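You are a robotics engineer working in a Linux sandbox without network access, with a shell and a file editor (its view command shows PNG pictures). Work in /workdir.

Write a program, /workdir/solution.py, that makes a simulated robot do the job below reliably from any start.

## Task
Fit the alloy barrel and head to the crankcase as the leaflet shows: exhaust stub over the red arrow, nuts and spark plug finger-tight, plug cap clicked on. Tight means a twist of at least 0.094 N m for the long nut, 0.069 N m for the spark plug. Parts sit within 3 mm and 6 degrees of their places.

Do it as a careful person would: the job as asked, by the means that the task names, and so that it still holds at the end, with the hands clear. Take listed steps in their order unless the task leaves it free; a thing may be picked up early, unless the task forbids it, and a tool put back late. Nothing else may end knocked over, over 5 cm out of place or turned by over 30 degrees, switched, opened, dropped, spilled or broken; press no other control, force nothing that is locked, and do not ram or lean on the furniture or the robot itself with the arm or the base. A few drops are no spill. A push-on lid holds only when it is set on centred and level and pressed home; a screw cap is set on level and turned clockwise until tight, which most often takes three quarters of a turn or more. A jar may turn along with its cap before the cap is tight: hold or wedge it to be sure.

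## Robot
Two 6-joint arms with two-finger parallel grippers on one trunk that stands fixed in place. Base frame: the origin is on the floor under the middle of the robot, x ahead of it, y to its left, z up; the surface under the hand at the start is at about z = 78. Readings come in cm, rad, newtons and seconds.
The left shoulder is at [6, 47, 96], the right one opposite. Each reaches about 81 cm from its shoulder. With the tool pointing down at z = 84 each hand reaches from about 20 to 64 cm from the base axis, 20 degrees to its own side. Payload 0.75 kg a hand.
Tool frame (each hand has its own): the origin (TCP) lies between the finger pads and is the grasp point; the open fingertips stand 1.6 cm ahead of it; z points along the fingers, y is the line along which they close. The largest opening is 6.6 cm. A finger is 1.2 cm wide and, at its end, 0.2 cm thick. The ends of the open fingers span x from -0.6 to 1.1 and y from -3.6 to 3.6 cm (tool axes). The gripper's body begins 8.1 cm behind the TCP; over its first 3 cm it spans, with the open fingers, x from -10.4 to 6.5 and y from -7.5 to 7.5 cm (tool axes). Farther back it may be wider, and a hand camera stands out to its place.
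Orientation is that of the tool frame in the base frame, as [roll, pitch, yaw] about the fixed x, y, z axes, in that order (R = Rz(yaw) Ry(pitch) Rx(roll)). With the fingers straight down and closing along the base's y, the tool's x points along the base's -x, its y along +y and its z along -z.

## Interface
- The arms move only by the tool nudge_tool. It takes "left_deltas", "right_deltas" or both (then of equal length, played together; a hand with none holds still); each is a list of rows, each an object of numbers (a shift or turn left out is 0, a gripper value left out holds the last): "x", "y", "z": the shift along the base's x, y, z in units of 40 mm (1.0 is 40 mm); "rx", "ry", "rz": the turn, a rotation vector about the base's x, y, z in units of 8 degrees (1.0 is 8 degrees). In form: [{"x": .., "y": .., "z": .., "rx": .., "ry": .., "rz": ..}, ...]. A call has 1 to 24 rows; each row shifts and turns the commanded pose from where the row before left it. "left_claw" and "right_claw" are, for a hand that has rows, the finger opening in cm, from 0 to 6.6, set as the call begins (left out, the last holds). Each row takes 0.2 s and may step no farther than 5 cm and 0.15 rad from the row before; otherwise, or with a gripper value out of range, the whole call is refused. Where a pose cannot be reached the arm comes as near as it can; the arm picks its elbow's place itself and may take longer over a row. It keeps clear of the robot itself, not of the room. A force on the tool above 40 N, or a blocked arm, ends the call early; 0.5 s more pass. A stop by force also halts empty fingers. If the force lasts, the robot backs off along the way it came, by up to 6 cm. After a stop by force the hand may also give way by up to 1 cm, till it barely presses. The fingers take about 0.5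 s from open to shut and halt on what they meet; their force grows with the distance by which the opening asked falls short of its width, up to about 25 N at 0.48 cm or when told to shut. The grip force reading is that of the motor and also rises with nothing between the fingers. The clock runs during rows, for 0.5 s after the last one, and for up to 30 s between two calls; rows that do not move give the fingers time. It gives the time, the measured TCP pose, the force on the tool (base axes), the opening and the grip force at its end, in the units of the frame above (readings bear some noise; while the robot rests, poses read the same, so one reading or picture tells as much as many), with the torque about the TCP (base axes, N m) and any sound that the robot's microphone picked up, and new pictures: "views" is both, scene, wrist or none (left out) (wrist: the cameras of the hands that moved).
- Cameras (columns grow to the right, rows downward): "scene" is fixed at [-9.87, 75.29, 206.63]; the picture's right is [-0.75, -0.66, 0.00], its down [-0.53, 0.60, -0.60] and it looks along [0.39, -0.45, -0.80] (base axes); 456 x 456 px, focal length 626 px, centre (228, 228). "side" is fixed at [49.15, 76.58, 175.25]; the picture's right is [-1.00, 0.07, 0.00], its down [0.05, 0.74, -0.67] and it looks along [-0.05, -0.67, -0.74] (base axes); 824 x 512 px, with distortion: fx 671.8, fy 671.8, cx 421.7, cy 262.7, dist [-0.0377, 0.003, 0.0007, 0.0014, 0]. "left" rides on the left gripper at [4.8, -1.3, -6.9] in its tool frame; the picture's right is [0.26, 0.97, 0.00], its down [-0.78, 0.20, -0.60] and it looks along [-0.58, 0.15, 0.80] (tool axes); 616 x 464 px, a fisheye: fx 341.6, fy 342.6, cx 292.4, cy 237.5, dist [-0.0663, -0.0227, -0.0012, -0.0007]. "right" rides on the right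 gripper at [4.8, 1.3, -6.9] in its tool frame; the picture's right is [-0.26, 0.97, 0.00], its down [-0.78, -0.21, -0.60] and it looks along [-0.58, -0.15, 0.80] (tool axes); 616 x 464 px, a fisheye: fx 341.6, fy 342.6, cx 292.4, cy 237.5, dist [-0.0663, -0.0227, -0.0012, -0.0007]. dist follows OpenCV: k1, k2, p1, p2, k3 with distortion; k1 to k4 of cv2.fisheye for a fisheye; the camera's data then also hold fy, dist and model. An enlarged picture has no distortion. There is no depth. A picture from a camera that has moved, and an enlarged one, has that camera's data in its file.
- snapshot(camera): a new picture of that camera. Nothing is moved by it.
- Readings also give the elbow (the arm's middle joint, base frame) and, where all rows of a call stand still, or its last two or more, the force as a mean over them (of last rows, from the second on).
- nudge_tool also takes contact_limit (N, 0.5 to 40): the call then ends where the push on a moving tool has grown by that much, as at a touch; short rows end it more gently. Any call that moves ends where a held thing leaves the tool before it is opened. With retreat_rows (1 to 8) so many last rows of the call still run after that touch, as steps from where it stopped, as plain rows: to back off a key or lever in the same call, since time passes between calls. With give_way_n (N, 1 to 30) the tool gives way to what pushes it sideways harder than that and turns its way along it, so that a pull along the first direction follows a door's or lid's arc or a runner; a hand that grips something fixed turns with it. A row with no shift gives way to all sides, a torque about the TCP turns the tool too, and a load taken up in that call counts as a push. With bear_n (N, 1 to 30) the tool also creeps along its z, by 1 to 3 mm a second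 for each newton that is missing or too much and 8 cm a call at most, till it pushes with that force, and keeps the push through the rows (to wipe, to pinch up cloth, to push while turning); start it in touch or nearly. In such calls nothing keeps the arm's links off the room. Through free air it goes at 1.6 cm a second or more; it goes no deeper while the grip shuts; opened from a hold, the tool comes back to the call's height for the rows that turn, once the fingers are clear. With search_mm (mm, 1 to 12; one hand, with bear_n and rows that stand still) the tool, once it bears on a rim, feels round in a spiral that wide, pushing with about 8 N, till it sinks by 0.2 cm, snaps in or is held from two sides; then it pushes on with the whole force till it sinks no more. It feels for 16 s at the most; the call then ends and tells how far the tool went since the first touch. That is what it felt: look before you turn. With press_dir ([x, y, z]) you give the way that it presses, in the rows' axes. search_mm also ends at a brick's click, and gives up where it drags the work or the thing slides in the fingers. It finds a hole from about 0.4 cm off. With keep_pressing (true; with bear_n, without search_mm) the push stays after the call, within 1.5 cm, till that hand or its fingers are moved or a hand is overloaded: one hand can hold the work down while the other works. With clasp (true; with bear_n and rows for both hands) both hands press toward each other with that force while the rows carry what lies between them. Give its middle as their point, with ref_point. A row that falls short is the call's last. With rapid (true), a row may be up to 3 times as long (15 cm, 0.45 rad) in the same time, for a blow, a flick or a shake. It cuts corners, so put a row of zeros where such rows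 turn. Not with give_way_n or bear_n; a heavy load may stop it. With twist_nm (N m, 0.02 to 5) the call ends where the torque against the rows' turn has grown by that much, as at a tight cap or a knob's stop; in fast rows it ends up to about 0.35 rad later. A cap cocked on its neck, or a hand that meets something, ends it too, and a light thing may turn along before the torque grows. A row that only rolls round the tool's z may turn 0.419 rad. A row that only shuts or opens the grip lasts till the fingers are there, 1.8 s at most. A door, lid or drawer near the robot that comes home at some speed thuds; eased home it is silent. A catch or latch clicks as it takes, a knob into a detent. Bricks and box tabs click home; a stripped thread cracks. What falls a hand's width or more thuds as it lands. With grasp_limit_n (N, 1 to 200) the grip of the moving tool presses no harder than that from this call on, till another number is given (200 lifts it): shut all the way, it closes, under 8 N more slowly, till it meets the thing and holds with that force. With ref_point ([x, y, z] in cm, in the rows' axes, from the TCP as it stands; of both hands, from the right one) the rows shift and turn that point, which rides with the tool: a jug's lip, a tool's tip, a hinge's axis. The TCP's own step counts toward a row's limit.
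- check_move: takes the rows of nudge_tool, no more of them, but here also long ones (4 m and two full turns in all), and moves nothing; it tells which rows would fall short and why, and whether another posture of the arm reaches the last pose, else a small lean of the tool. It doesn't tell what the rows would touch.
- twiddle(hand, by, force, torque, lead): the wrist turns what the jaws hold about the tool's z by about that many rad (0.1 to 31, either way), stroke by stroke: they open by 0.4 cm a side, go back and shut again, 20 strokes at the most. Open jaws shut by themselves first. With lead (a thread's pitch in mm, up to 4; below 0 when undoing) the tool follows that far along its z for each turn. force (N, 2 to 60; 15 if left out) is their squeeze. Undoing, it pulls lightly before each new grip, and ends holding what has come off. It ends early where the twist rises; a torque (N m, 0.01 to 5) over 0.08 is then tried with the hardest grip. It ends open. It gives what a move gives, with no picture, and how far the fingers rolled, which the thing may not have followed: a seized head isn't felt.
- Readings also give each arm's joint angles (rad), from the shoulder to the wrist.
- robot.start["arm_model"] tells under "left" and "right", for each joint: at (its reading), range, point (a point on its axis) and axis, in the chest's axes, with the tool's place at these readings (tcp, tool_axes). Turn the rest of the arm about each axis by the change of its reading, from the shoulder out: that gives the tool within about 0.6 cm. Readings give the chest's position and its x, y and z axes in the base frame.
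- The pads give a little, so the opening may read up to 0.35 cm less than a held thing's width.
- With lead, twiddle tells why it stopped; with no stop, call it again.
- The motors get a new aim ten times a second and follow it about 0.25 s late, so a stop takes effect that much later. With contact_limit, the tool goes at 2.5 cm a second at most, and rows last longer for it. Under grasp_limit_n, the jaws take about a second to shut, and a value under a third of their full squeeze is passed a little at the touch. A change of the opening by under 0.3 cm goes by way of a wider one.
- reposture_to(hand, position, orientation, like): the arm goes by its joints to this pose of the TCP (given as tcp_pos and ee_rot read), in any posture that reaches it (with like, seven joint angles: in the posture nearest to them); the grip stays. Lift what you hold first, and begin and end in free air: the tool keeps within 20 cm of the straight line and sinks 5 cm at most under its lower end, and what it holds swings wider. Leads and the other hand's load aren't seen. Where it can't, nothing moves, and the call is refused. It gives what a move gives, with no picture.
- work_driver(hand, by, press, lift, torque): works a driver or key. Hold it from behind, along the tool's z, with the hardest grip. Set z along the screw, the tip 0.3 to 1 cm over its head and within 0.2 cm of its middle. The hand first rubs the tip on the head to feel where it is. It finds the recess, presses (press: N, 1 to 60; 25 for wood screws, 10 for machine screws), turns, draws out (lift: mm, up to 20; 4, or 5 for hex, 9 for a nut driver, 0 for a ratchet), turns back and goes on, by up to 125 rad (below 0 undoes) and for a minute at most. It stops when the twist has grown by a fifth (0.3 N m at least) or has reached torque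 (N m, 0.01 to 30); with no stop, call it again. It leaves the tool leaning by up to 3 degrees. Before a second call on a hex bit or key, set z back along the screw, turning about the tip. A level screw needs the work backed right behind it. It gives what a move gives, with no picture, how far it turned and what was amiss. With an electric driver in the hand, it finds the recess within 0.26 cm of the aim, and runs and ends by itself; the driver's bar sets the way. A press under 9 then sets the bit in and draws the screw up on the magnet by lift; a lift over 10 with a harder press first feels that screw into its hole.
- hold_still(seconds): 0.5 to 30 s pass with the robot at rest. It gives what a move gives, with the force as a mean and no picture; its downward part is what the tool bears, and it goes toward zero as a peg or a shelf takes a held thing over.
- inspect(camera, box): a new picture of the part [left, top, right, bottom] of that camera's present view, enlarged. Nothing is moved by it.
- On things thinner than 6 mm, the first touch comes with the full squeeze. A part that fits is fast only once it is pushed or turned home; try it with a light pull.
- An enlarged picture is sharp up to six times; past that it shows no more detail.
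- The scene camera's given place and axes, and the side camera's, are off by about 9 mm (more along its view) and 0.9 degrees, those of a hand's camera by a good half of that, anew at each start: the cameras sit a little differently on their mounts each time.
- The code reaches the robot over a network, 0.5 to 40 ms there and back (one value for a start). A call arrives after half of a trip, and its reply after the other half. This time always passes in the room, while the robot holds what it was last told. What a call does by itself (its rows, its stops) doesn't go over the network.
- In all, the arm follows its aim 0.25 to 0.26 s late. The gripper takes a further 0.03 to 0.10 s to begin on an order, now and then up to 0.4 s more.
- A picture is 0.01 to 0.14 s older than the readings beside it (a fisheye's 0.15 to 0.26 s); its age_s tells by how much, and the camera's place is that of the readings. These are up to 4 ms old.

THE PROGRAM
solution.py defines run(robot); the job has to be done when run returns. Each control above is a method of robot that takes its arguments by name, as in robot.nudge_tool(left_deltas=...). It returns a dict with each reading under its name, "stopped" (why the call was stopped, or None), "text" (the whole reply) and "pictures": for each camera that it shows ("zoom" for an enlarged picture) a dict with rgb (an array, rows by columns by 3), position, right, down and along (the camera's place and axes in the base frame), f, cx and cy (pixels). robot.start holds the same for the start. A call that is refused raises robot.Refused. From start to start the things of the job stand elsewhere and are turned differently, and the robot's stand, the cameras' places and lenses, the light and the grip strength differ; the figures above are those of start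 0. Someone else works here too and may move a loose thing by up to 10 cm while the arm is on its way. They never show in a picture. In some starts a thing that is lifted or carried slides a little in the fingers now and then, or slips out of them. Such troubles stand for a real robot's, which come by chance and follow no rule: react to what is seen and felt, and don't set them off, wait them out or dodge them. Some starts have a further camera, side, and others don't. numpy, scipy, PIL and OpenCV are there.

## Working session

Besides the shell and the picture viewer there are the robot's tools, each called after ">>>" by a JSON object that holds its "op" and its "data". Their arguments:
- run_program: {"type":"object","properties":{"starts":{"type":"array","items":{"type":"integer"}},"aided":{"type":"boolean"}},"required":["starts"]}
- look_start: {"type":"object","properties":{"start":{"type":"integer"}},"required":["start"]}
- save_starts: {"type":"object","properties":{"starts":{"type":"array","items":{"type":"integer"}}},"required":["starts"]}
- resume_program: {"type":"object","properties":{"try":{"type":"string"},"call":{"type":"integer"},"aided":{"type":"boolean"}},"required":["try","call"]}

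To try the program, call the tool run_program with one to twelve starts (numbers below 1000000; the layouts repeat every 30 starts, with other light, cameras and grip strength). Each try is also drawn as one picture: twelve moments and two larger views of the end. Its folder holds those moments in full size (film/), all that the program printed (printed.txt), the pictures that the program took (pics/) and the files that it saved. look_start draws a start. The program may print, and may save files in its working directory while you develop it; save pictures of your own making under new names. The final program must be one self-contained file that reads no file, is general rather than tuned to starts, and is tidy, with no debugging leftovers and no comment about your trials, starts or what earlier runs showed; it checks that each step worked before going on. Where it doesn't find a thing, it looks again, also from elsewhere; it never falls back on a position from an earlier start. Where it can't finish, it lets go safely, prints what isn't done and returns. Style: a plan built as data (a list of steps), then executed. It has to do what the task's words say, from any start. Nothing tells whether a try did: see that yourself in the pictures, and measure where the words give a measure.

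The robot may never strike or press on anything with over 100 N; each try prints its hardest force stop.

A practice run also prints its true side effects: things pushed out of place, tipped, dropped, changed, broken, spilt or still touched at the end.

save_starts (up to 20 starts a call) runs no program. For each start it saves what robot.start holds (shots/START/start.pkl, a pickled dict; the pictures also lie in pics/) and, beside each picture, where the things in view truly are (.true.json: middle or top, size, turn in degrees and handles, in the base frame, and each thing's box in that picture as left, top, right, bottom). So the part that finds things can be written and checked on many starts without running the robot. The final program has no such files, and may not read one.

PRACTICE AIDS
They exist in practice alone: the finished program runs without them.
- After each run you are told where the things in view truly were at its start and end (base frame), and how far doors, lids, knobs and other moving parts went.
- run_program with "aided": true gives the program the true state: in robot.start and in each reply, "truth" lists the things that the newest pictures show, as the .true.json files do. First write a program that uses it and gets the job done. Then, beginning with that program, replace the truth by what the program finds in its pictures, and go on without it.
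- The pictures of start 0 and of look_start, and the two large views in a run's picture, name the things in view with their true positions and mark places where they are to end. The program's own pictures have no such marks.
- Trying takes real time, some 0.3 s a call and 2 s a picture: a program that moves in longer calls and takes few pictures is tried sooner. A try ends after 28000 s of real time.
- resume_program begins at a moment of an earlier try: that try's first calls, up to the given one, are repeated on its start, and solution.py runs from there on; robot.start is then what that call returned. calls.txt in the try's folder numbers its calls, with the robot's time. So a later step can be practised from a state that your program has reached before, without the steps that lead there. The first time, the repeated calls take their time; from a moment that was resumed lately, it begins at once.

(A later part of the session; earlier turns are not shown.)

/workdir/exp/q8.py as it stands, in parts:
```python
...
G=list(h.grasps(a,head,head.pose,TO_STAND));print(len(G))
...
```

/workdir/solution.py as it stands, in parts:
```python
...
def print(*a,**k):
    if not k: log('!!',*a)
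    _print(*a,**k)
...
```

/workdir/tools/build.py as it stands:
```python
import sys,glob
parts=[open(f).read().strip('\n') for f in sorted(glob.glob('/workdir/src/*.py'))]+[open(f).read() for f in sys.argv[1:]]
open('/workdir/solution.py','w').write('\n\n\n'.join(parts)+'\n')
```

```bash
cd /workdir && cat src/i_sight.py src/e_kinds.py
```

```text
# ---------------------------------------------------------------- looking

SWEEP = 17.0            # radius of the patch of table that one picture searches
LIKELY = np.array([50.0, 0, BOARD_TOP])     # the middle of where the arms can work


class Sight:
    """Finds things with the hands' cameras, and measures where they are."""

    def __init__(self, scene):
        self.scene = scene
        self.calibration = Calibration(scene.arms)
        self.woods = {}                                 # arm -> the board's tint in its camera
        self.postures = {arm: [arm.q] for arm in scene.arms}    # those calibrated so far

    def screens(self, eye, point, radius, *but):
        """The shapes and poses of what may stand between an eye and a ball round a point."""
        placed = [(thing.kind, thing.pose) for thing in self.scene.standing(self.scene.board, *but)]
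        placed += [(arm.held.kind, arm.tool() @ arm.grip) for arm in self.scene.arms
                   if arm.held and arm.held not in but]
        sight = np.linspace(eye, point, 25)
        screens = [(kind.shape, pose) for kind, pose in placed
                   if norm(sight - apply(pose, kind.middle), axis=1).min() < kind.size + radius]
        if self.scene.board.pose is not None:
            screens.append((WORKPLACE.shape, shift(0, 0, -0.3) @ self.scene.board.pose))
        return screens

    def viewpoints(self, arm, point, near, far, count=12, roll=1.0):
        """Some free postures from which an arm's camera looks down on a point, past the fingers."""
        gaze, found = unit([-0.34, 0.12 * arm.outward, 0.94]), []
        for *angles, distance in self.scene.chance.uniform([-0.4, -roll, -0.5, near],
                                                           [1.2, roll, 0.5, far], (2500, 4)):
            pose = arm.leaning(point, *angles)
            if pose[2, :3] @ gaze < -0.66:
                q = arm.solve(pose @ shift(-arm.eye()[:3, 3] - gaze * distance))
                if (q is not None and abs(q[3]) < 1.2 and q[4] > 0.5 and arm.tool(q)[2, 3] > BOARD_TOP + 11
                        and self.scene.clearance(arm, q) > 3):
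                    found.append(q)
                    if len(found) == count:
                        break
        return found

    def in_view(self, arm, q, points, *but):
        """Which of the points a posture would show in one picture."""
        tool, middle = arm.tool(q), points.mean(axis=0)
        eye = (tool @ arm.eye())[:3, 3]
        shown = norm(np.cross(points - middle, unit(middle - eye)), axis=1) < SWEEP
        for shape, pose in self.screens(eye, middle, SWEEP, *but) + [(fingers(arm.opening), tool)]:
            shown &= ~shape.hides(apply(inv(pose), points), apply(inv(pose), eye), grow=0.2)
        return shown

    def face(self, arm, points, near, far, *but):
        """Takes a camera to where it sees most of these points; tells which they are."""
        postures = self.viewpoints(arm, points.mean(axis=0), near, far)
        if not postures:
            return np.zeros(len(points), bool)
        self.scene.go(arm, max(postures, key=lambda q: self.in_view(arm, q, points, *but).mean()
                               - 0.04 * norm(q - arm.q)))
        return self.in_view(arm, arm.q, points, *but)

    # -- finding

    def ground(self):
        """Points all over where things may be."""
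        if self.scene.board.pose is None:
            return level_grid((30, -45), (72, 45), 3, BOARD_TOP).reshape(-1, 3)
        points = level_grid((-17, -69), (23, 47), 3, 0.3).reshape(-1, 3)
        return apply(self.scene.board.pose, points[WORKPLACE.shape.gap(points + EZ * 2) > 0.4])

    def search(self, wanted, arm=None, slop=0.0, rounds=3):
        """Looks the table over, from where they were last and from new sides, till all are found."""
        for round_number in range(rounds):
            if round_number and self.scene.surveyed:
                self.search_engine([thing for thing in wanted if thing.pose is None and thing.last is not None])
            unseen = self.ground()
            for _ in range(16):
                missing = [thing for thing in wanted if thing.pose is None]
                if not missing or len(unseen) == 0:
                    break
                focus = LIKELY - 40 * EY if missing[0].last is None else missing[0].last
                patches = norm(unseen - unseen[:, None], axis=2) < SWEEP - 2
                patch = np.flatnonzero(patches[np.argmax(patches @ np.exp(-norm(unseen - focus, axis=1) / 30))])
                looker = arm or self.scene.nearest_arms(unseen[patch].mean(axis=0))[0]
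                shown = self.face(looker, unseen[patch], 34, 46)
                view = looker.look(unseen[patch].mean(axis=0), SWEEP + 2) if shown.any() else None
                if view:
                    self.identify(looker, view, missing, slop, round_number > 0)
                unseen = np.delete(unseen, patch[shown] if shown.mean() > 0.2 else patch, axis=0)

    def search_engine(self, missing):
        """Looks for things that have fallen on top of the engine."""
        arm, engine = self.scene.arms[0], self.scene.engine
        for thing in missing if engine.pose is not None else ():
            top = apply(engine.pose, at_height(ring(5, 8), STUD_TOP))
            view = arm.look(top, 7) if self.face(arm, top, 26, 36, engine).any() else None
            if view and thing.kind.radius < 2:
                self.identify(arm, view, [thing], 0.0, True, top[0, 2] - 1.5)
            elif view:
                self.examine(arm, [thing], thing.kind, top.mean(axis=0) + thing.kind.middle, 0.0, True, True)

    def find(self, wanted, arm=None, slop=0.0):
        self.search(wanted, arm, slop)
        for thing in wanted:
            if thing.pose is None:
                raise Setback(f"the {thing.kind.name} is nowhere to be seen")

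    def unexplained(self, arm, view, colour):
        """The pixels of a colour that lie over the free part of the table and on no known thing like it."""
        wood, board = self.woods[arm], self.scene.board.pose
        mask = coloured(view, wood, colour)
        known = view.screens + [(thing.kind.shape, thing.pose) for thing in self.scene.standing(self.scene.board)
                                if colour in ("metal", thing.kind.colour)]
        solids = [apply(pose, solid) for shape, pose in known for solid in shape.solids]
        if board is not None:
            solids += [apply(board, solid) for solid in FIXTURES.solids if solid[:, 2].max() > 2]
            mask &= covered(view, [apply(board, at_height(rectangle(21.5, 60, centre=(2.5, -11)), 0))])
            if colour == "metal":
                mask &= (covered(view, [apply(board, at_height(rectangle(*BOARD_HALF - 0.7), 0))])
                         | (tints(view)[..., 2] > wood[2] - 0.25))
        return mask & (cv2.dilate(covered(view, solids).astype(np.uint8), np.ones((13, 13))) == 0)

    def identify(self, arm, view, missing, slop, thorough, level=BOARD_TOP):
        """Looks at each patch of a picture that might be a missing thing, and goes nearer when in doubt."""
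        doubtful = []
        for kind in sorted({thing.kind for thing in missing}, key=lambda kind: -kind.size):
            for point in blobs(view, self.unexplained(arm, view, kind.colour), kind, level)[:6]:
                fit = self.examine(arm, missing, kind, point, slop, thorough, False)
                if fit and merit(fit) > (0.3 if thorough else 0.45):
                    doubtful.append((-merit(fit), kind, apply(fit.pose, min(1, 2 / kind.height) * kind.middle)))
        for _, kind, point in sorted(doubtful, key=lambda entry: entry[0]):
            if self.unaccounted(missing, kind, point + EZ, point):
                looker = arm if slop else self.scene.nearest_arms(point)[0]
                self.face(looker, point + at_height(ring(kind.radius, 8), 0.3), 22 + kind.size, 36 + kind.size)
                self.examine(looker, missing, kind, point, slop, True, True)

    def unaccounted(self, missing, kind, eye, point):
        """A missing thing of a kind, unless a known one lies on the line of sight to a point."""
        known = [other.middle() for other in self.scene.standing() if other.kind is kind]
        if any(norm(np.cross(point - middle, unit(point - eye))) < 1.2 for middle in known):
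            return None
        return next((thing for thing in missing if thing.kind is kind and thing.pose is None), None)

    def examine(self, arm, missing, kind, point, slop, thorough, near):
        """Notes a missing thing's pose if an enlarged picture of a point shows it; else gives the best fit."""
        thing = self.unaccounted(missing, kind, (arm.tool() @ arm.eye())[:3, 3], point)
        view = thing and arm.look(point + EZ * 6 * (kind is CRANKCASE), 1.2 * kind.size + 1)
        if view is None:
            return None
        fit, leans = self.best_fit(view, thing, point, slop, thorough)
        rival = {BARREL: HEAD, HEAD: BARREL}.get(kind)
        if rival and merit(self.best_fit(view, Thing(rival), point, slop, False)[0]) > merit(fit):
            return None
        if not self.convinces(arm, view, kind, fit) or leans and not near:
            return fit
        thing.pose = fit.pose if slop else self.scene.settled(kind, fit.pose)
        return None

    def best_fit(self, view, thing, point, slop, thorough):
        """The best fit of a thing near a point, however it rests; tells also whether it leans."""
        kind, levels = thing.kind, self.scene.levels(thing.kind, point)
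        screens = self.screens(view.pose[:3, 3], point, kind.size, thing)
        fit = recognise(view, kind, point, levels, slop, screens)
        if merit(fit) < 0.85 and (thorough or not slop and abs(self.scene.inside_board(point)) < kind.size + 1):
            leaning = recognise(view, kind, point, levels, slop, screens, leaning=True)
            if worth(leaning) > worth(fit) + 0.12:
                return leaning, True
        return fit, False

    def convinces(self, arm, view, kind, fit):
        """Whether most of a fitted thing is in view, lies on edges, has its colour and has room there."""
        whole = len(kind.shape.outline(apply(inv(fit.pose), view.pose[:3, 3]))[0])
        patch = covered(view, [apply(fit.pose, solid) for solid in kind.shape.solids])
        sunk = self.scene.board.pose is not None and kind.radius < 2 and WORKPLACE.shape.gap(
            self.scene.on_board(apply(fit.pose, [kind.middle])))[0] < 0.25
        return (merit(fit) > kind.fair and fit.count > 0.5 * whole and not sunk
                and coloured(view, self.woods[arm], kind.colour)[patch].mean() > 0.15)

    def find_arrow(self, arm):
        """Turns the crankcase's pose, which looks alike after half a turn, so that -y is the arrow's side."""
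        engine = self.scene.engine
        for side in (-1, 1) * 3:
            patch = apply(engine.pose, at_height(ring(0.3, 8, (0, 5.35 * side)), PLATE_TOP + 0.25))
            view = arm.look(patch, 3) if self.face(arm, patch, 28, 42).all() else None
            for colour, arrow_side in (("red", side), ("blue", -side)) if view else ():
                if from_above(view, coloured(view, self.woods[arm], colour), patch[None]).mean() > 0.7:
                    engine.pose = engine.pose @ turn(EZ * np.pi * (arrow_side > 0))
                    return
        raise Setback("the red arrow is not to be seen")

    # -- measuring

    def refit(self, arm, thing, poses, prior, reach, riders=None, **manner):
        """Takes a picture of where a thing should be; gives it, and the fit if that is good. The
        crankcase is fitted with these riders, or else with all that is on it."""
        if riders is None:
            riders = self.scene.mounted() if thing is self.scene.engine else []
        kind = self.scene.assembly(thing, riders) if riders else thing.kind
        view = arm.look(apply(poses[0], kind.skin), reach + 0.3)
        if view is None:
            return None, None
        screens = self.screens(view.pose[:3, 3], apply(poses[0], kind.middle), kind.size, thing, *riders)
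        fit = refit(view, kind, poses, prior, reach, screens, **manner)
        return view, fit if merit(fit) > kind.fair - 0.08 and fit.count > 35 else None

    def relocate(self, arm, thing, poses, settled, reach):
        """Finds a standing thing anew near one of some poses; tells whether it could."""
        kind = thing.kind
        view, fit = self.refit(arm, thing, poses, resting_doubt(kind, poses[0], 0.1, settled), reach,
                               leaning=not settled)
        if view and kind is not CRANKCASE and thing.carrier is None and not (fit and merit(fit) > 0.78):
            other, _ = self.best_fit(view, thing, thing.middle(), 0.0, True)
            if self.convinces(arm, view, kind, other) and not (fit and worth(fit) > worth(other) - 0.1):
                fit = other
        if fit:
            thing.pose = self.scene.settled(kind, fit.pose)
        return fit is not None

    def measure(self, arm, thing, reach=1.0):
        """Tells whether a thing is still about in its place, and notes where exactly."""
        pose = thing.pose
        twists = [0, 10, -10, 25, -25] if thing.kind.period or tilt_of(pose) > 0.3 else [0]
        return self.relocate(arm, thing, [spun(pose, twist * DEG, thing.middle()) for twist in twists],
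                             self.scene.settled(thing.kind, pose) is not pose, reach)

    def follow_engine(self, arm):
        """Looks from farther off where the engine stands now."""
        engine = self.scene.engine
        for reach in (1.0, 5.0, 11.0, 11.0):
            self.face(arm, apply(engine.pose, CRANKCASE.skin), 30 + reach, 40 + reach, engine, *self.scene.mounted())
            if self.measure(arm, engine, reach):
                return
        if self.scene.mounted():
            raise Setback("the engine is not to be seen")
        engine.lose()

    def measure_grip(self, arm):
        """Finds how a thing sits in the fingers; tells whether it could."""
        pinch = shift(0.2, 0, TIP - 0.2)
        slips = itertools.product((0, 10, -10, 22, -22, 38, -38), (0, 13, -13, 28, -28))
        poses = [arm.tool() @ pinch @ turn(EY * pitch * DEG) @ inv(pinch) @ arm.grip @ turn(EZ * twist * DEG)
                 for pitch, twist in sorted(slips, key=lambda slip: norm(slip, 1))[:23]]
        prior = doubt(LYING @ arm.grip, 0.4, 5, 8, 0.15, apply(inv(arm.grip), pinch[:3, 3]))
        _, fit = self.refit(arm, arm.held, poses, prior, 0.8, level=False)
        if fit:
            arm.grip = inv(arm.tool()) @ fit.pose
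        return fit is not None

    # -- calibrating

    def sight_fingers(self, arm):
        """Learns how the camera sits on the hand from how it sees the fingers."""
        for opening in (2.0, 6.0):
            arm.jaws(opening)
            view, shape, fits = arm.look(apply(arm.tool(), [0.4, 0, 1]), 4.5), fingers(arm.opening), []
            view.pose, view.screens = arm.eye(), []
            for depth in (-1, -0.5, 0, 0.5, 1):
                pose, _ = slide_onto(view, shape, shift(depth * view.pose[:3, 2]), 1.6, 0.06)
                fit = fit_shape([view], shape, pose, doubt(pose, 0.5, 0.6), 0.2)
                fits.append(fit_shape([view], shape, fit.pose, doubt(pose, 0.5, 0.6), 0.06))
            if max(map(merit, fits)) < 0.68:
                return False
            self.calibration.note(arm, view, max(fits, key=merit))
            self.calibration.solve()
        return True

    def sight_mark(self, arm, thing):
        """Learns from how a thing looks from a posture unlike the earlier ones; tells whether it was seen."""
        done, calibration = self.postures[arm], self.calibration
        postures = self.viewpoints(arm, apply(thing.pose, 0.6 * thing.kind.middle), 26, 45, 40, roll=2.9)
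        if not postures:
            return False
        self.scene.go(arm, max(postures, key=lambda q: norm((q - done) * [3, 3, 3, 1.5, 1.5, 1], axis=1).min()))
        reach = 5.0 if len(done) < 5 or not calibration.has_seen(arm, thing) else 1.5
        poses = [thing.pose @ pose_of(self.scene.chance.normal(0, [0.4] * 3 + [2 * DEG] * 3) * min(k, 1))
                 for k in range(6)]
        view, fit = self.refit(arm, thing, poses, doubt(thing.pose, 2, 5), reach, level=False)
        if fit and merit(fit) > thing.kind.fair and fit.count > 80:
            done.append(arm.q)
            calibration.note(arm, view, fit, thing)
            calibration.solve()
        return fit is not None

    def overview(self, arm):
        """A wide picture of an arm's half of the table."""
        middle = LIKELY + [-3, 13 * arm.outward - 4, 0]
        self.face(arm, middle + at_height(ring(12, 12), 0), 44, 52)
        view = arm.look(middle, 32)
        if view is None:
            raise Setback("the table is out of view")
        self.woods[arm] = wood_tint(view)
        return view

    def calibrate(self):
        """Learns the errors of both arms' readings, and finds the board."""
        scene = self.scene
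        gaskets = [thing for thing in scene.parts if thing.kind in GASKETS]
        right, left = scene.arms
        for arm, marks, shared in ((left, gaskets, []), (right, [scene.engine], gaskets[:1])):
            arm.jaws(FULL_OPENING)
            self.identify(arm, self.overview(arm), [mark for mark in marks if mark.pose is None], 3.0, False)
            self.find(marks, arm, slop=3.0)
            fingers_seen = self.sight_fingers(arm)
            for number in range(24):
                count = len(self.postures[arm])
                if count > 10 and fingers_seen:
                    break
                choice = marks + shared * (count > 5)
                mark = choice[number % len(choice)]
                if not self.sight_mark(arm, mark) and not self.sight_mark(arm, mark) and mark in marks:
                    mark.lose()
                    self.calibration.marks.pop(mark, None)
                    self.find([mark], arm, slop=3.0)
                fingers_seen = fingers_seen or self.sight_fingers(arm)
            else:
                raise Setback(f"the {arm.side} arm's errors could not be learnt")
        views = [self.overview(arm) for arm in scene.arms]
        scene.board.pose = find_board(views, [self.woods[arm] for arm in scene.arms])
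        if scene.board.pose is None:
            raise Setback("the parts board is not to be seen")
# ---------------------------------------------------------------- kinds of things, and how to hold them

# A way to hold a thing: the tool's pose in its frame, its pose in the shut tool, its width between the
# fingers, their opening on the way, how poor a hold it is, what the hold is good for, and how much
# deeper the fingers go if nothing stops them.
Pinch = collections.namedtuple("Pinch", "pose grip width opening cost use deeper", defaults=[0.0])
TO_DRAG, TO_CARRY, TO_STAND, TO_MOUNT = range(-1, 3)
LYING = turn(EX * np.pi / 2)


def pinches(point, yaws, width, spare, pitches, mount=-1, cost=0.0, depth=0.0, skew=0):
    """The fingers close along y on a point, this deep from their tips, and pitch about that line; the
    whole is turned by each yaw (degrees). With a pitch up to mount the thing can be mounted. Fingers
    that come askew turn the thing square as they shut."""
    hands = [(pitch, turn(EZ * flip) @ turn(EY * (np.pi + pitch * DEG)) @ shift(EZ * depth - PAD))
             for flip in (0, np.pi) for pitch in pitches]
    places, askew = [turn(EZ * yaw * DEG) @ shift(point) for yaw in yaws], turn(EX * skew * DEG)
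    return [Pinch(place @ askew @ hand, inv(place @ hand), width, min(width + 2 * spare, FULL_OPENING),
                  cost + abs(pitch) / 150 + abs(skew) / 15, int(abs(pitch) <= mount) + int(abs(pitch) <= 50))
            for place in places for pitch, hand in hands]


def rod_pinches(width, height, others, steepest=135):
    """Ways to hold a small part: along its axis with the fingertips at a height, or anyhow at others."""
    holds = pinches(EZ * height, (0, 60, 120), width, 0.8, [0], mount=0)
    holds += pinches(EZ * height, (20, 40, 80, 100, 140, 160), width, 0.8, [0], mount=0, cost=0.4)
    styles = [(0.8, 0.4, 0, 0.2), (0.4, 0.15, 0, 1.2), (0.9, 0.3, 25, 0.2), (0.9, 0.3, -25, 0.2),
              (1.1, 0.15, 40, 0.5), (1.1, 0.15, -40, 0.5)]
    for (spare, depth, skew, cost), z, yaw in itertools.product(styles, others, range(0, 180, 15)):
        holds += pinches(EZ * z, [yaw], width, spare, np.arange(-steepest, steepest + 1, 7.5), depth=depth,
                         skew=skew, cost=cost + 0.2 * (yaw % 60 > 0) + 0.4 * abs(z - others[0]))
    return holds


def nut_pinches():
    """From either end, since both are alike."""
    holds, over = rod_pinches(1.3, 1.7, (1.6, 2.3, 0.9), 90), shift(0, 0, 3.0) @ turn(EX * np.pi)
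    return holds + [pinch._replace(pose=over @ pinch.pose) for pinch in holds]


def gasket_pinches(rim, bore):
    """Between two studs' holes, with a finger in the bore. Unless the tips have room to reach below it,
    the hand must stand square on it; else it can only drag it, with both tips in the bore."""
    yaws = [side + aside for side in range(0, 360, 90) for aside in (-15, 15)]
    holds = [pinch._replace(deeper=0.35)
             for pinch in pinches([0, (rim + bore) / 2, 0.02], yaws, rim - bore, 0.55, [0], mount=0, cost=1.0)]
    for pitch in range(-40, 41, 10):
        corner = 0.54 * abs(math.sin(pitch * DEG))
        holds += [pinch._replace(deeper=0.15) for pinch in pinches(
            [0, (rim + bore) / 2, corner - 0.55], yaws, rim - bore, 0.55, [pitch], mount=20)]
        holds += [pinch._replace(use=TO_DRAG, deeper=1.5) for skew in (0, 20, -20) for pinch in pinches(
            EZ * (corner + 0.3), range(0, 180, 20), 0.0, 0.1, [pitch], skew=skew)]
    return holds


def barrel_pinches():
    """By the wall, with a finger in the bore, which lets a pitched finger in only a little way."""
    holds = pinches([0, 3.82, 6.3], range(0, 360, 90), 3.65, 0.8, (-10, 0, 10), mount=10, depth=0.15)
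    for pitch, aside, skew in itertools.product((15, 22, 30, 38, -15, -22, -30, -38), (0, 20, -20), (0, 8, -8)):
        holds += pinches([-pitch / 55, 3.65, 7.0], range(aside, 340, 90), 3.95, 0.7, [pitch], mount=15,
                         cost=0.5 + abs(pitch) / 20 + abs(aside) / 40, skew=skew)
    return holds


def stud_pinches():
    """By the root of a stud, from outside."""
    around = pinches(EZ * (DECK + 1.8), range(0, 180, 15), 0.55, 0.7, (30, -30, 38, -38, 46, -46, 54, -54), depth=1.0)
    return [pinch._replace(pose=shift(*stud, 0) @ pinch.pose, grip=pinch.grip @ shift(*-stud, 0),
                           cost=unit(pinch.pose[:2, 2]) @ unit(stud))
            for stud in STUDS for pinch in around if unit(pinch.pose[:2, 2]) @ unit(stud) < -0.4]


class Kind:
    """A sort of thing: its shape, the turn after which it looks alike, and how it is held and rests.
    Its bulk is what fingers meet: the shape, and a disc (radius, bottom, top) where it has a rim."""

    def __init__(self, name, shape, period=360, colour=None, holds=(), foot=0.0, lying=None, rim=None, weight=0.0):
        self.name, self.shape, self.period, self.colour = name, shape, period * DEG, colour
        self.holds, self.foot, self.weight = holds, foot, weight
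        self.pinches = Pinch(*map(np.array, zip(*holds))) if holds else None     # the holds as arrays
        self.bulk = Shape(1.0).add(shape, np.eye(4))
        if rim:
            self.bulk.prism(ring(rim[0] + 0.1, 20), *rim[1:])
        corners = np.concatenate(shape.solids)
        self.height = corners[:, 2].max()
        self.radius = norm(corners[:, :2], axis=1).max()
        self.fair = 0.58 if self.radius < 2 else 0.7      # the merit of a fit that counts as finding it
        self.middle = EZ * self.height / 2
        self.size = norm(corners - self.middle, axis=1).max()
        self.rests = [np.eye(4)] + ([] if lying is None else [shift(0, 0, lying) @ LYING @ shift(-self.middle)])
        points = np.concatenate(self.bulk.solids + [shape.edges[:, :3]])
        self.skin = points[np.unique(points // 0.8, axis=0, return_index=True)[1]]


FIXTURES = fixtures_shape()
WORKPLACE = Kind("board", workplace_shape())
CRANKCASE = Kind("crankcase", crankcase_shape(), 360, "blue", stud_pinches())
BASE_GASKET = Kind("base gasket", gasket_shape(3.891, 0.99, 2.551), 90, "green",
                   gasket_pinches(4.85, 2.55), foot=4.9, rim=(4.85, 0, 0.1))
HEAD_GASKET = Kind("copper head gasket", gasket_shape(3.585, 0.8, 2.096), 90, "copper",
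                   gasket_pinches(4.55, 2.1), foot=4.6, rim=(4.55, 0, 0.1))
BARREL = Kind("alloy barrel", barrel_shape(), 360, "metal", barrel_pinches(), foot=3.2, rim=(5.65, 1.4, 8.0),
              weight=4.5)
HEAD = Kind("cylinder head", head_shape(), 180, "metal", foot=5.7, rim=(5.65, 0, 1.15), weight=2.8,
            holds=pinches(EZ * 2.05, [90], 5.83, 0.5, range(-40, 41, 10), mount=20, depth=0.15))
NUT = Kind("long nut", nut_shape(), 60, "brass", nut_pinches(), foot=1.5, lying=0.65)
PLUG = Kind("spark plug", plug_shape(), 60, "metal", rod_pinches(1.05, 3.3, (3.6, 4.6)), foot=1.5, lying=0.8)
CAP = Kind("plug cap", cap_shape(), 0, "red", rod_pinches(1.95, 2.4, (2.2, 3.4)), foot=1.8, lying=1.0)
ENGINE = Kind("finished engine", CRANKCASE.shape, rim=(6.2, DECK, 22.0))
GASKETS = [BASE_GASKET, HEAD_GASKET]
PARTS = GASKETS + [BARREL, HEAD, NUT, NUT, NUT, NUT, PLUG, CAP]
```

```bash
cd /workdir && cat src/g_scene.py && cat exp/dev.py exp/r1.py fix.py && cat tools/fake.py tools/fakeall.sh
```

```text
# ---------------------------------------------------------------- the scene, and ways through it

TRANSIT = 2.0           # room kept on the way from one place to another
SAFE_HEIGHT = 102.0     # what the hand keeps above while the scene is unknown


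class Thing:
    """A thing of the job. Its pose is None while unknown, and follows that of its carrier."""

    def __init__(self, kind, pose=None):
        self.kind = kind
        self.carrier = None     # what it is mounted on
        self.place = pose       # its pose on the carrier, or else in the base frame
        self.last = None        # where it was before it went missing
        self.seat = None        # the seat that it is meant for
        self.misses = []        # the tool's poses in failed tries to take it

    @property
    def pose(self):
        if self.carrier is None:
            return self.place
        return None if self.carrier.pose is None else self.carrier.pose @ self.place

    @pose.setter
    def pose(self, pose):
        self.place = pose if self.carrier is None else inv(self.carrier.pose) @ pose

    def rest_on(self, carrier):
        pose, self.carrier = self.pose, carrier
        self.pose = pose

    def middle(self):
        return apply(self.pose, self.kind.middle)

    def lose(self):
        if self.pose is not None:
            self.last, self.carrier, self.place = self.middle(), None, None


class Scene:
    """Where things are, and how an arm gets about between them."""

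    def __init__(self, arms):
        self.arms = arms
        self.board, self.engine = Thing(WORKPLACE), Thing(CRANKCASE)
        self.parts = [Thing(kind) for kind in PARTS]
        self.surveyed = False
        self.chance = np.random.default_rng(0)

    def standing(self, *but):
        """The known things that are in no hand, but for these."""
        skip = list(but) + [arm.held for arm in self.arms]
        return [thing for thing in [self.board, self.engine] + self.parts
                if thing.pose is not None and thing not in skip]

    def mounted(self):
        return [part for part in self.parts if part.carrier is not None]

    def assembly(self, thing, riders):
        """A thing with others that are on it, as one kind of thing, which fits less exactly."""
        shape = Shape(1.0).add(thing.kind.shape, np.eye(4))
        for rider in riders:
            shape.add(rider.kind.shape, inv(thing.pose) @ rider.pose)
        kind = Kind(thing.kind.name, shape)
        kind.fair = 0.5
        return kind

    def on_board(self, points):
        """Points in the board's frame."""
        return apply(inv(self.board.pose), points)

    def pegs(self):
        """The corners of the pegs and blocks that stand on the board."""
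        return apply(self.board.pose, np.concatenate(FIXTURES.solids[:len(PEGS + RISERS)]))

    def nearest_arms(self, point):
        return sorted(self.arms, key=lambda arm: norm(point - arm.shoulder) + 5 * arm.outward)

    def inside_board(self, point):
        """How far a point lies inside the board's rim; negative beside it."""
        return (BOARD_HALF - np.abs(self.on_board(point)[:2])).min()

    def engine_tops(self, kind):
        """The levels high up on the engine on which a thing may come to lie."""
        tops = [apply(part.pose, 2 * part.kind.middle)[2] for part in self.mounted() if part.kind.weight]
        return [self.engine.pose[2, 3] + (STUD_TOP if kind.radius > 2 else 19.0)] + tops

    def levels(self, kind, point):
        """The levels on which a thing near a point may rest."""
        if self.board.pose is None:
            return [BOARD_TOP]
        if point[2] > BOARD_TOP + DECK + 1:
            return self.engine_tops(kind)
        inside = self.inside_board(point)
        levels = [BOARD_TOP] * int(inside > -kind.size) + [TABLE] * int(inside < 2.5 - kind.foot)
        if self.engine.pose is not None and norm((point - self.engine.middle())[:2]) < 11:
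            levels.append(BOARD_TOP + PLATE_TOP)
        return levels + [BOARD_TOP + RISER_HEIGHT] * int(kind in GASKETS)

    def settled(self, kind, pose):
        """The exact pose of a thing that rests flat at about this pose; the same pose if it leans."""
        middle, up = apply(pose, kind.middle), pose[:3, 2]
        for rest, level in itertools.product(kind.rests, (TABLE, BOARD_TOP, BOARD_TOP + RISER_HEIGHT)):
            height = level + apply(rest, kind.middle)[2]
            if abs(middle[2] - height) < 0.3 and abs(tilt_of(pose) - tilt_of(rest)) * kind.radius < 0.15:
                yaw = math.atan2(up[0], -up[1]) if tilt_of(rest) > 1 else yaw_of(pose)
                return flat(*middle[:2], level, yaw) @ rest
        return pose

    def clearance(self, arm, q, opening=None, load=None, things=None):
        """The least gap between the things and an arm with its load (points in the tool's frame)."""
        links = [arm.stand() @ pose for pose in link_poses(q + arm.errors[:6])]
        balls = hand_balls(round(arm.opening if opening is None else opening, 1), arm.outward)
        if load is not None:
            balls = np.r_[balls, at_height(load, 0)]
        forearm = np.linspace(links[2][:3, 3], links[3][:3, 3], 10)
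        points = np.r_[apply(links[-1], balls[:, :3]), forearm]
        radii = np.r_[balls[:, 3], np.full(len(forearm), 4.0)]
        least = 2 * TRANSIT if self.surveyed else (points[:, 2] - radii).min() - SAFE_HEIGHT
        for thing in self.standing() if things is None else things:
            local = apply(inv(thing.pose), points)
            near = norm(local - thing.kind.middle, axis=1) - radii < thing.kind.size + least + 0.3
            if near.any():
                least = min(least, (thing.kind.bulk.gap(local[near]) - radii[near]).min())
        return least

    def might_fit(self, arm, tools, openings, things):
        """A quick test of which tool poses leave the hand clear of the things."""
        balls = np.array([hand_balls(round(opening, 1), arm.outward)[:70] for opening in openings]).reshape(-1, 70, 4)
        points = (balls[..., :3] @ tools[:, :3, :3].transpose(0, 2, 1) + tools[:, None, :3, 3]).reshape(-1, 3)
        radii, hit = balls[..., 3].ravel(), np.zeros(len(points), bool)
        for thing in things:
            local = apply(inv(thing.pose), points)
            near = norm(local - thing.kind.middle, axis=1) - radii < thing.kind.size + 1
            hit[near] |= thing.kind.bulk.gap(local[near]) < radii[near]
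        return ~hit.reshape(-1, 70).any(axis=1)

    def reach(self, arm, pose, rise, opening, things, load=None):
        """The joint angles for a pose that the tool can come straight down to from rise higher."""
        q, above = arm.solve(pose), arm.solve(shift(0, 0, rise) @ pose)
        if q is None or above is None or np.abs(q - above).max() > 1:
            return None
        if self.clearance(arm, q, opening, None, things) < 0.0:
            return None
        path = arm.line(pose, shift(0, 0, rise) @ pose)
        free = path and all(self.clearance(arm, step, opening, load, things) > 0.15 for step in path)
        return q if free else None

    def home(self, arm):
        return arm.solve(arm.leaning([30, 34 * arm.outward, 113], 5 * DEG))

    def waypoints(self, arm, goal):
        """Postures by way of which an arm might get to a goal: raised, drawn in, swung aside, at random,
        and with the hand tucked in to spare the shoulder."""
        nodes = [arm.q, goal]
        for q in np.linspace(arm.q, goal, 4):
            nodes += [q + [0, -up, 0, 0, up, 0] for up in (0.07, 0.15, 0.27, 0.42, 0.6)]
            nodes += [q + [0, -up - 0.2, 0.35, 0, up - 0.15, 0] for up in (0.0, 0.2)]
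            nodes.append(np.r_[q[0], self.home(arm)[1:5], q[5]])
            nodes += list(q + self.chance.normal([0, -0.25, 0, 0, 0.1, 0], 0.2, (4, 6)))
        for q, aside, up in itertools.product((arm.q, goal), (-0.1, 0.1), (0.04, 0.3)):
            nodes.append(q + [aside, -up, 0.05, 0, up - 0.05, 0])
        if arm.burden(arm.q) > HEAVY:
            swing, shoulder, elbow, *wrist = arm.q
            for aside in (0, 0.15, -0.15, -0.3, -0.5, -0.7):
                nodes.append([swing + aside, shoulder, elbow, *wrist])
                nodes += [[swing + aside, shoulder - up, elbow + down + up, 0, HIGHEST[4], wrist[2]]
                          for up, down in ((0, -0.2), (0, 0), (0, 0.2), (0.2, -0.1), (0.4, -0.1))]
        return np.r_[nodes[:2], np.clip(nodes[2:], np.minimum(LOWEST, arm.q), HIGHEST)]

    def way(self, arm, goal, room):
        """A short way to a posture that soon gains this room, keeps a load over the table and does
        not raise a heavily laden shoulder; None if there is none."""
        load, nodes = arm.load(), self.waypoints(arm, goal)
        places = np.array([arm.tool(q)[:3, 3] for q in nodes])
        levers = np.array([50, 50, 40, 20, 20, 10])
        ends = [(q, self.clearance(arm, q, load=load) - 0.15) for q in nodes[:2]]

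        def needed(q):
            return min([room] + [gap + 0.025 * room ** 2 * norm((q - end) * levers) for end, gap in ends])

        @functools.lru_cache(None)
        def free(i, j):
            steps = np.linspace(nodes[i], nodes[j], int(norm((nodes[i] - nodes[j]) * levers) / 1.5) + 2)
            return all(self.clearance(arm, q, load=load) >= needed(q) for q in self.chance.permutation(steps))

        costs = norm(places - places[:, None], axis=2) + 4 * norm(nodes - nodes[:, None], axis=2) + 2
        if arm.held:
            costs[:, self.on_board(places)[:, 0] < -BOARD_HALF[0]] += 100
            excess = np.maximum([arm.burden(q) - HEAVY for q in nodes], 0)
            costs += 400 * np.maximum(nodes[:, 1:2] - nodes[:, 1], 0) * np.maximum.outer(excess, excess) ** 2
        while True:
            lengths, before = dijkstra(costs, indices=0, return_predecessors=True)
            if not np.isfinite(lengths[1]):
                return None
            way = [1]
            while way[0] != 0:
                way.insert(0, before[way[0]])
            blocked = next((edge for edge in zip(way, way[1:]) if not free(*edge)), None)
            if blocked is None:
                return nodes[way[1:]]
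            costs[blocked] = costs[blocked[::-1]] = np.inf

    def route(self, arm, goal):
        for room in (TRANSIT, 0.7 * TRANSIT, 0.4 * TRANSIT, 0.15 * TRANSIT):
            way = self.way(arm, goal, room)
            if way is not None:
                return way
        raise Setback(f"the {arm.side} arm finds no free way")

    def back_off(self, arm):
        """Raises a hand till it is clear of everything, with its load."""
        for _ in range(8):
            if self.clearance(arm, arm.q, load=arm.load()) > 0.6:
                break
            arm.hoist(2.0)

    def park(self, arm):
        if np.abs(arm.q - self.home(arm)).max() > 0.2:
            arm.follow(self.route(arm, self.home(arm)))

    def go(self, arm, goal):
        """Takes an arm to a posture, once the other one is out of the way."""
        if goal is None:
            raise Setback(f"the {arm.side} arm cannot reach far enough")
        for other in self.arms:
            if other is not arm:
                self.park(other)
        arm.follow(self.route(arm, goal), 12.0 if arm.held else 16.0)
import pickle,os,time,glob,traceback
np.set_printoptions(suppress=True,linewidth=200,precision=2)
class Proxy:
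    def __init__(s,r): s.r=r;s.n=0;s.start=r.start;s.Refused=r.Refused;s.truth=r.start.get('truth',[]);s.t=r.start['t']
    def __getattr__(s,k):
        def f(**a):
            if time.time()-T0>LIMIT+300: raise RuntimeError('time')
            s.n+=1;o=getattr(s.r,k)(**a);s.t=o.get('t',s.t)
            if o.get('truth') and k=='inspect': s.truth=o['truth']
            tx=[l for l in o['text'].split('\n') if l and not l.startswith(('left_','right_','t:','chest','truth'))] if k not in('inspect','snapshot') else []
            if (o.get('stopped') and 'torque grew' not in o['stopped']) or k not in('nudge_tool','inspect','snapshot') or any('joints allow' not in l and 'stopped' not in l for l in tx): log(' ',k,{x:y for x,y in a.items() if 'deltas' not in x},'|'.join(l for l in tx if 'joints allow' not in l)[:600])
            return o
        return f
LOGF=open('log.txt','w')
def log(*a): print(f'[{P.n} {P.t:.0f}s]',*a,file=LOGF,flush=True)
def pp(kind,T): return f'{apply(T,kind.middle)} y{yaw_of(T)/DEG:.1f} t{tilt_of(T)/DEG:.1f}'
def tru(kind,T):
    c=[t for t in P.truth if t['name']==kind.name]
    if not c: return ''
    t=min(c,key=lambda t:norm(t['centre']-apply(T,kind.middle)));return f"| true {t['centre']} y{t.get('yaw')} t{t.get('tilt')} z{t.get('foot_top_z')}"
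def keep(view,items,tag,**more):
    img=view.rgb.copy()
    for sh,po in items:
        for p in view.outline(sh,po)[1]: cv2.circle(img,tuple(np.round(p*16).astype(int)),16,(255,0,255),-1,cv2.LINE_AA,4)
    cv2.putText(img,f'{P.n} {tag}',(5,22),0,.7,(255,255,0),2);cv2.imwrite(f'o_{P.n:04d}.jpg',img[...,::-1])
    pickle.dump((dict(n=P.n,jpg=cv2.imencode('.jpg',view.rgb,[cv2.IMWRITE_JPEG_QUALITY,97,cv2.IMWRITE_JPEG_SAMPLING_FACTOR,cv2.IMWRITE_JPEG_SAMPLING_FACTOR_444])[1],f=view.f,cx=view.centre[0]+.5,cy=view.centre[1]+.5,pose=view.pose,tag=tag,fit=[po for _,po in items],truth=P.truth,**more)),VIEWS);VIEWS.flush()
VIEWS=open('views.pkl','wb');LAST={}
def patch(cls,name):
    old=getattr(cls,name)
    def deco(f): setattr(cls,name,lambda *a,**k:f(old,*a,**k))
    return deco
_refit=refit
def refit(*a,**k):
    LAST['kind']=a[1];LAST['screens']=a[5];LAST['fit']=_refit(*a,**k);return LAST['fit']
@patch(Sight,'refit')
def _(old,s,arm,thing,poses,*a,**k):
    v,f=old(s,arm,thing,poses,*a,**k)
    if v is None: log('   refit',thing.kind.name,'out of view');return v,f
    g=LAST['fit'];held=arm.held is thing;K=thing.kind;R=arm.tool()[:3,:3] if held else np.eye(3)
    keep(v,[(LAST['kind'].shape,g.pose)],f'{K.name} {merit(g):.2f}',kind=K.name,tool=arm.tool(),w=arm.opening,held=held,start=poses[0])
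    log('   grip' if held else '   refit',arm.side[0],K.name,f'm{merit(g):.2f} n{g.count}','' if f else 'BAD','d',(apply(g.pose,K.middle)-apply(poses[0],K.middle))@R,(turn_of(g.pose@inv(poses[0]))@R/DEG).round(1),pp(K,g.pose),tru(K,g.pose),f'w{arm.opening}' if held else '')
    return v,f
@patch(Sight,'convinces')
def _(old,s,arm,v,K,g):
    r=old(s,arm,v,K,g);keep(v,[(K.shape,g.pose)],f'? {K.name} {merit(g):.2f} {r}',kind=K.name,tool=arm.tool(),w=arm.opening,wood=s.woods[arm]);log('   examine',arm.side[0],K.name,f'm{merit(g):.2f} n{g.count}',r,pp(K,g.pose),tru(K,g.pose));return r
@patch(Sight,'identify')
def _(old,s,arm,v,missing,*a):
    keep(v,[],'sweep',tool=arm.tool(),w=arm.opening,wood=s.woods[arm],board=s.scene.board.pose);log('  sweep',arm.side[0],v.on_level(v.size/2,79.2)[0],[t.kind.name for t in missing]);return old(s,arm,v,missing,*a)
@patch(Hands,'approach')
def _(old,s,arm,thing,pinch):
    ck();log(' PICK',arm.side,thing.kind.name,pp(thing.kind,thing.pose),f'lean {180-tilt_of(thing.pose@pinch.pose)/DEG:.0f} use {pinch.use} cost {pinch.cost:.1f}');return old(s,arm,thing,pinch)
@patch(Hands,'release')
def _(old,s,arm,*a):
    log(' RELEASE',arm.held.kind.name,pp(arm.held.kind,arm.tool()@arm.grip),'w',arm.opening,'F',arm.force);return old(s,arm,*a)
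@patch(Arm,'settle')
def _(old,s,pose,within=.06,point=(0,0,0),*a,**k):
    n=P.n;r=old(s,pose,within,point,*a,**k);log('   settle',r,P.n-n,apply(s.tool(),point)-apply(pose,point),(turn_of(s.tool()@inv(pose))/DEG).round(1));return r
@patch(Arm,'sink')
def _(old,s,*a,**k):
    T=s.tool();r=old(s,*a,**k);log('   sink left',round(r,2),'moved',(s.tool()-T)[:3,3],(turn_of(s.tool()@inv(T))/DEG).round(1),'F',s.force);return r
@patch(Job,'insert')
def _(old,s,seat,*a):
    ck();log(' INSERT',seat.kind.name);return old(s,seat,*a)
@patch(Sight,'sight_fingers')
def _(old,s,arm):
    r=old(s,arm);log('   fingers',arm.side,r,arm.errors[9:12],arm.errors[12:]/DEG);return r
@patch(Arm,'roll')
def _(old,s,by,*a,**k):
    q=s.q[5];r=old(s,by,*a,**k)
    if by>0 or s.reply['stopped']: log(f'   roll {q:.2f}>{s.q[5]:.2f}','STOP' if s.reply['stopped'] else '','lag',round(turn_of(inv(link_poses(s.q)[-1])@s.aim)[2]*1000),'Mz',s.reply['right_wrist_torque'][2],'w',s.opening,'tip',round(apply(inv(LAST['job'].scene.engine.pose)@s.tool(),EZ*TIP)[2],2))
    return r
def _ids(): return {**{k.name:k for k in PARTS+[CRANKCASE,WORKPLACE]},'robot':P,**{f'seat{i}':s[2] for i,s in reversed(list(enumerate(PLAN))) if len(s)>2}}
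def ck():
    I={id(v):k for k,v in _ids().items()}
    class Pk(pickle.Pickler):
        def persistent_id(s,o): return I.get(id(o)) or ('cls:'+o.__name__ if isinstance(o,type) and globals().get(o.__name__) is o else None)
    with open(f'ck_{P.n:04d}.pkl','wb') as f: Pk(f).dump((LAST['job'],LAST['step'],P.n))
def begin(robot):
    global P
    P=Proxy(robot)
    if robot.start['t']>0:
        I=_ids()
        class Un(pickle.Unpickler):
            def persistent_load(s,k): return globals()[k[4:]] if k.startswith('cls:') else I[k]
        job,step,P.n=Un(open(open('/workdir/resume.txt').read().strip(),'rb')).load()
        if os.path.exists('/workdir/fix.py'): exec(open('/workdir/fix.py').read(),globals(),dict(job=job))
        for a in job.scene.arms:
            q=a.q
            if 'left_tcp_pos' in robot.start: a.take(robot.start);log('resumed',a.side,(a.q-q)*1000)
    else: job,step=Job(P),0
    for a in job.scene.arms: a.lens={**a.lens,'rgb':a.lens['rgb'][:,:,:0]}
    LAST.update(job=job,step=step);return job,step
def end(): log('cpu',round(time.process_time()))
_print=print
def print(*a,**k):
    if not k: log('!!',*a)
    _print(*a,**k)
@patch(Job,'recover')
def _(old,s):
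    ck();log(' RECOVER');return old(s)
def steps(job,first,last,recover=False):
    for i in range(first,last):
        LAST['step']=i;ck();log('STEP',i,PLAN[i][0],'cpu',round(time.process_time()))
        if recover and i==first: job.attempt('recover',Job.recover)
        if not job.attempt(*PLAN[i]): _print('FAILED',i,PLAN[i][0]);return False
        if i==0: log([(a.errors[:6]/DEG).round(1) for a in job.scene.arms],pp(WORKPLACE,job.scene.board.pose))
        if time.time()-T0>LIMIT: _print('TIME',i);return False
    LAST['step']=last;ck();_print('DONE');return True
T0=time.time();LIMIT=6000
ATTEMPTS=5
def run(robot):
    job,step=begin(robot)
    try: steps(job,step,len(PLAN))
    except Exception: log(traceback.format_exc());_print(traceback.format_exc()[-600:])
    end()
for t in [job.scene.engine]+job.scene.parts: t.__dict__.setdefault("misses",[])
exec(open('/workdir/tools/env.py').read())
sys.path.insert(0,'/workdir/tools');from lay import things
from scipy.spatial.transform import Rotation as Rot
class Fake:
    def __init__(s,n):
        s.start=pickle.load(open(f'/workdir/shots/{n}/start.pkl','rb'));s.r={k:v for k,v in s.start.items() if k not in('pictures',)};s.r['stopped']=None;s.n=0;s.t=0
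    def nudge_tool(s,**k):
        h='left' if 'left_deltas' in k else 'right';a=s.arms[h];T=a.__dict__.setdefault('T',link_poses(a.q)[-1]);s.n+=1
        for row in k[h+'_deltas']:
            d=np.array([row[x] for x in ROW_KEYS])*ROW_UNITS;assert norm(d[:3])<5 and norm(d[3:])<.15,d;T=moved(T,d);s.t+=.2
        a.T=T;q=joints_for(T);s.t+=.5
        s.r[h+'_joint angles']=np.insert(q*np.where(np.equal(JOINT_AXES,2),-a.outward,1),2,0);s.r[h+'_tcp_pos']=T[:3,3]+a.shoulder;s.r[h+'_ee_rot']=Rot.from_matrix(T[:3,:3]).as_euler('xyz')
        if h+'_claw' in k: s.r[h+'_gripper_width']=k[h+'_claw'] or s.w
        return dict(s.r)
PLAY[:]=0
def truepose(t,kind,B=None):
    c=np.array(t['centre']);yaw=t['yaw']*DEG;tilt=t.get('tilt') or 0
    if tilt>70: return flat(*c[:2],78 if c[2]<79.4 else 79.2,yaw+np.pi/2)@kind.rests[1]
    P=flat(*c[:2],t['foot_top_z'][0],yaw)
    if kind is BARREL: P=P@shift(0,.65,0)
    if tilt: m=apply(P,kind.middle);m[2]=c[2];P=shift(m)@turn(EY*tilt*DEG)@turn(EZ*yaw)@shift(-kind.middle)
    return P
def make(n,verbose=True):
    robot=Fake(n);job=Job(robot);robot.arms={a.side:a for a in job.scene.arms};sc=job.scene
    for t in things(n):
        if 'board' in t['name']: sc.board.pose=flat(*t['centre'][:2],BOARD_TOP,(t['yaw']+90)*DEG)
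        th=next((x for x in [sc.engine]+sc.parts if x.kind.name==t['name'] and x.pose is None),None)
        if th: th.pose=truepose(t,th.kind)
    for a in sc.arms: a.follow([np.r_[a.q[0],sc.home(a)[1:5],a.q[5]]])
    sc.surveyed=True
    return robot,job
Sight.measure=Sight.measure_grip=lambda *a,**k:True
Sight.relocate=lambda s,arm,th,poses,*a:setattr(th,"pose",flat(*poses[0][:2,3],79.2,yaw_of(poses[0]))) or True
Sight.refit=lambda *a,**k:(None,None)
Arm.heard=lambda s,x:s.held is not None or s.reply is not None
Job.locate=Sight.find_arrow=Sight.sight_mark=lambda *a,**k:None
Job.look_at_seat=lambda s,seat:setattr(s.part_for(seat),'pose',s.base_of(seat).pose@seat.pose)
_roll=Arm.roll
def roll(s,a,*b,**k):
    _roll(s,a*(.1 if a>0 else 1),.1,1);return a>0
Arm.roll=roll
LOG=[]
_pick,_rel=Hands.pick,Hands.release
def pick(s,arm,thing,pinch):
    arm.robot.w=pinch.width;T=thing.pose@pinch.pose;LOG.append(f'{arm.side[0].upper()}:{thing.kind.name.split()[-1][:6]}({thing.middle()[0]:.0f},{thing.middle()[1]:.0f})L{180-tilt_of(T)/DEG:.0f}');_pick(s,arm,thing,pinch)
def rel(s,arm):
    th=arm.held;_rel(s,arm);m=th.middle();LOG[-1]+='!' if m[2]>89.5 and th.kind is not CRANKCASE else f'>({m[0]:.0f},{m[1]:.0f})'+('_' if tilt_of(th.pose)>1 else '')
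Hands.pick,Hands.release=pick,rel
if __name__=='__main__':
  for n in map(int,sys.argv[1:]):
    robot,job=make(n);LOG.clear();t0=time.time()
    try:
        for name,f,*a in PLAN[2:]: f(job,*a)
        res='ok'
    except Setback as e:
        res=f'FAIL {name}: {e}'
        if 'free way' in res:
            import traceback;L=[f for f,_ in traceback.walk_tb(e.__traceback__)][-1].f_locals;a=L['arm']
            for q in (a.q,L['goal']): res+=f"\n  {a.tool(q)[:3,3]} q{q} "+str([(t.kind.name,round(c,2)) for t in job.scene.standing() for c in [job.scene.clearance(a,q,load=L['load'],things=[t])] if c<2.5])
    print(n,res,f'cpu {time.time()-t0:.0f} calls {robot.n} t {robot.t:.0f}',' '.join(LOG) if res!='ok' or len(sys.argv)<4 else len(LOG),flush=True)
cd /workdir; export OMP_NUM_THREADS=1 OPENBLAS_NUM_THREADS=1
(python3 tools/fake.py $(seq 0 2 28) > /tmp/f0.txt 2>&1 & python3 tools/fake.py $(seq 1 2 29) > /tmp/f1.txt 2>&1; wait); cat /tmp/f0.txt /tmp/f1.txt | sort -n | sed -E 's/calls [0-9]+ t [0-9]+ //' | cut -c1-700
```

```bash
cd /workdir && cat > tools/lint.py <<'EOF'
import dis,sys,builtins,types,ast,re,collections
src=open(sys.argv[1] if len(sys.argv)>1 else '/workdir/solution.py').read()
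code=compile(src,'s','exec');G={};exec(code,G)
def walk(c):
    for i in dis.get_instructions(c):
        if i.opname=='LOAD_GLOBAL' and i.argval not in G and not hasattr(builtins,i.argval): print('undefined',i.argval,'in',c.co_name)
    for k in c.co_consts:
        if isinstance(k,types.CodeType): walk(k)
walk(code)
words=collections.Counter(re.findall(r'\w+',src))
T=ast.parse(src)
for n in ast.walk(T):
    if isinstance(n,(ast.FunctionDef,ast.ClassDef)) and words[n.name]<2: print('unused def',n.name)
    if isinstance(n,ast.FunctionDef):
        st={x.id for x in ast.walk(n) if isinstance(x,ast.Name) and isinstance(x.ctx,ast.Store)}|{a.arg for a in n.args.args};ld={x.id for x in ast.walk(n) if isinstance(x,ast.Name) and isinstance(x.ctx,ast.Load)}
        for v in st-ld-{'_','self'}: print('unused local',v,'in',n.name)
for k in G:
    if words[k]==1: print('unused global',k)
attrs={x.attr for x in ast.walk(T) if isinstance(x,ast.Attribute) and isinstance(x.ctx,ast.Load)}
known={x.attr for x in ast.walk(T) if isinstance(x,ast.Attribute) and isinstance(x.ctx,ast.Store)}|{n.name for n in ast.walk(T) if isinstance(n,ast.FunctionDef)}
import numpy as np,cv2,math,itertools,functools,scipy.ndimage
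for m in (np,cv2,math,itertools,functools,np.ndarray,list,dict,str,np.linalg,np.random,np.random.Generator,collections,scipy.ndimage,set): known|=set(dir(m))
for v in G.values():
    if isinstance(v,type): known|=set(dir(v))
print('unknown attrs',sorted(attrs-known))
print('long lines',[i+1 for i,l in enumerate(src.split('\n')) if len(l)>120])
EOF
python3 tools/build.py && python3 tools/lint.py; cat exp/q8.py exp/q5.py
```

```text
undefined rise in pick
unknown attrs ['Refused', 'equations', 'inspect', 'nudge_tool', 'reduceat', 'setter', 'start']
long lines [1371]
import sys;sys.argv=sys.argv[:1]
exec(open('/workdir/tools/fake.py').read())
robot,job=make(25);sc=job.scene;h=job.hands
print(sc.board.pose[:3,3])
w=h.plan_lane();print([t.kind.name for t in w],h.lane[-1][:3,3])
h.shift_over(sc.parts[2]);print(LOG)
w=h.plan_lane();print([t.kind.name for t in w],h.lane[-1][:3,3])
head=sc.parts[3];a=job.right
G=list(h.grasps(a,head,head.pose,TO_STAND));print(len(G))
S=h.spots(a,head);print(len(S),S[:10])
import sys;sys.argv=sys.argv[:1]
exec(open('/workdir/tools/fake.py').read())
tiles=[]
for n in range(30):
    robot,job=make(n);sc=job.scene;R=lambda t,a=job.right:norm((t.middle()-a.shoulder)[:2])
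    b,h=sc.parts[2:4]
    print(n,'eng',sc.engine.middle()[:2].round(),'r%.0f'%R(sc.engine),'| barrel',b.middle().round(),'r%.0f l%.0f'%(R(b),R(b,job.left)),'in %.0f'%sc.inside_board(b.middle()),'| head',h.middle().round(),'r%.0f l%.0f'%(R(h),R(h,job.left)),'in %.0f'%sc.inside_board(h.middle()))
    img=np.full((210,330,3),255,np.uint8);px=lambda p:np.round(np.c_[(38-p[:,1])*4,(78-p[:,0])*4]).astype(np.int32)
    cv2.fillConvexPoly(img,px(apply(sc.board.pose,at_height(rectangle(*BOARD_HALF),0))),(190,220,240))
    for s in FIXTURES.solids: cv2.fillConvexPoly(img,cv2.convexHull(px(apply(sc.board.pose,s))),(170,170,170))
    for t,c in zip([sc.engine]+sc.parts,[(200,100,0),(0,160,0),(0,100,220),(60,60,60),(160,90,160)]+[(0,150,170)]*4+[(0,0,0),(0,0,255)]):
        for s in t.kind.shape.solids: cv2.fillConvexPoly(img,cv2.convexHull(px(apply(t.pose,s))),c)
    for r in (47,55): cv2.circle(img,tuple(map(int,px(job.right.shoulder[None])[0])),r*4,(0,0,200),1)
    cv2.putText(img,str(n),(5,200),0,.7,(0,0,0),2);tiles.append(img)
cv2.imwrite('/tmp/lay.png',np.vstack([np.hstack(tiles[i:i+5]) for i in range(0,30,5)]))
```

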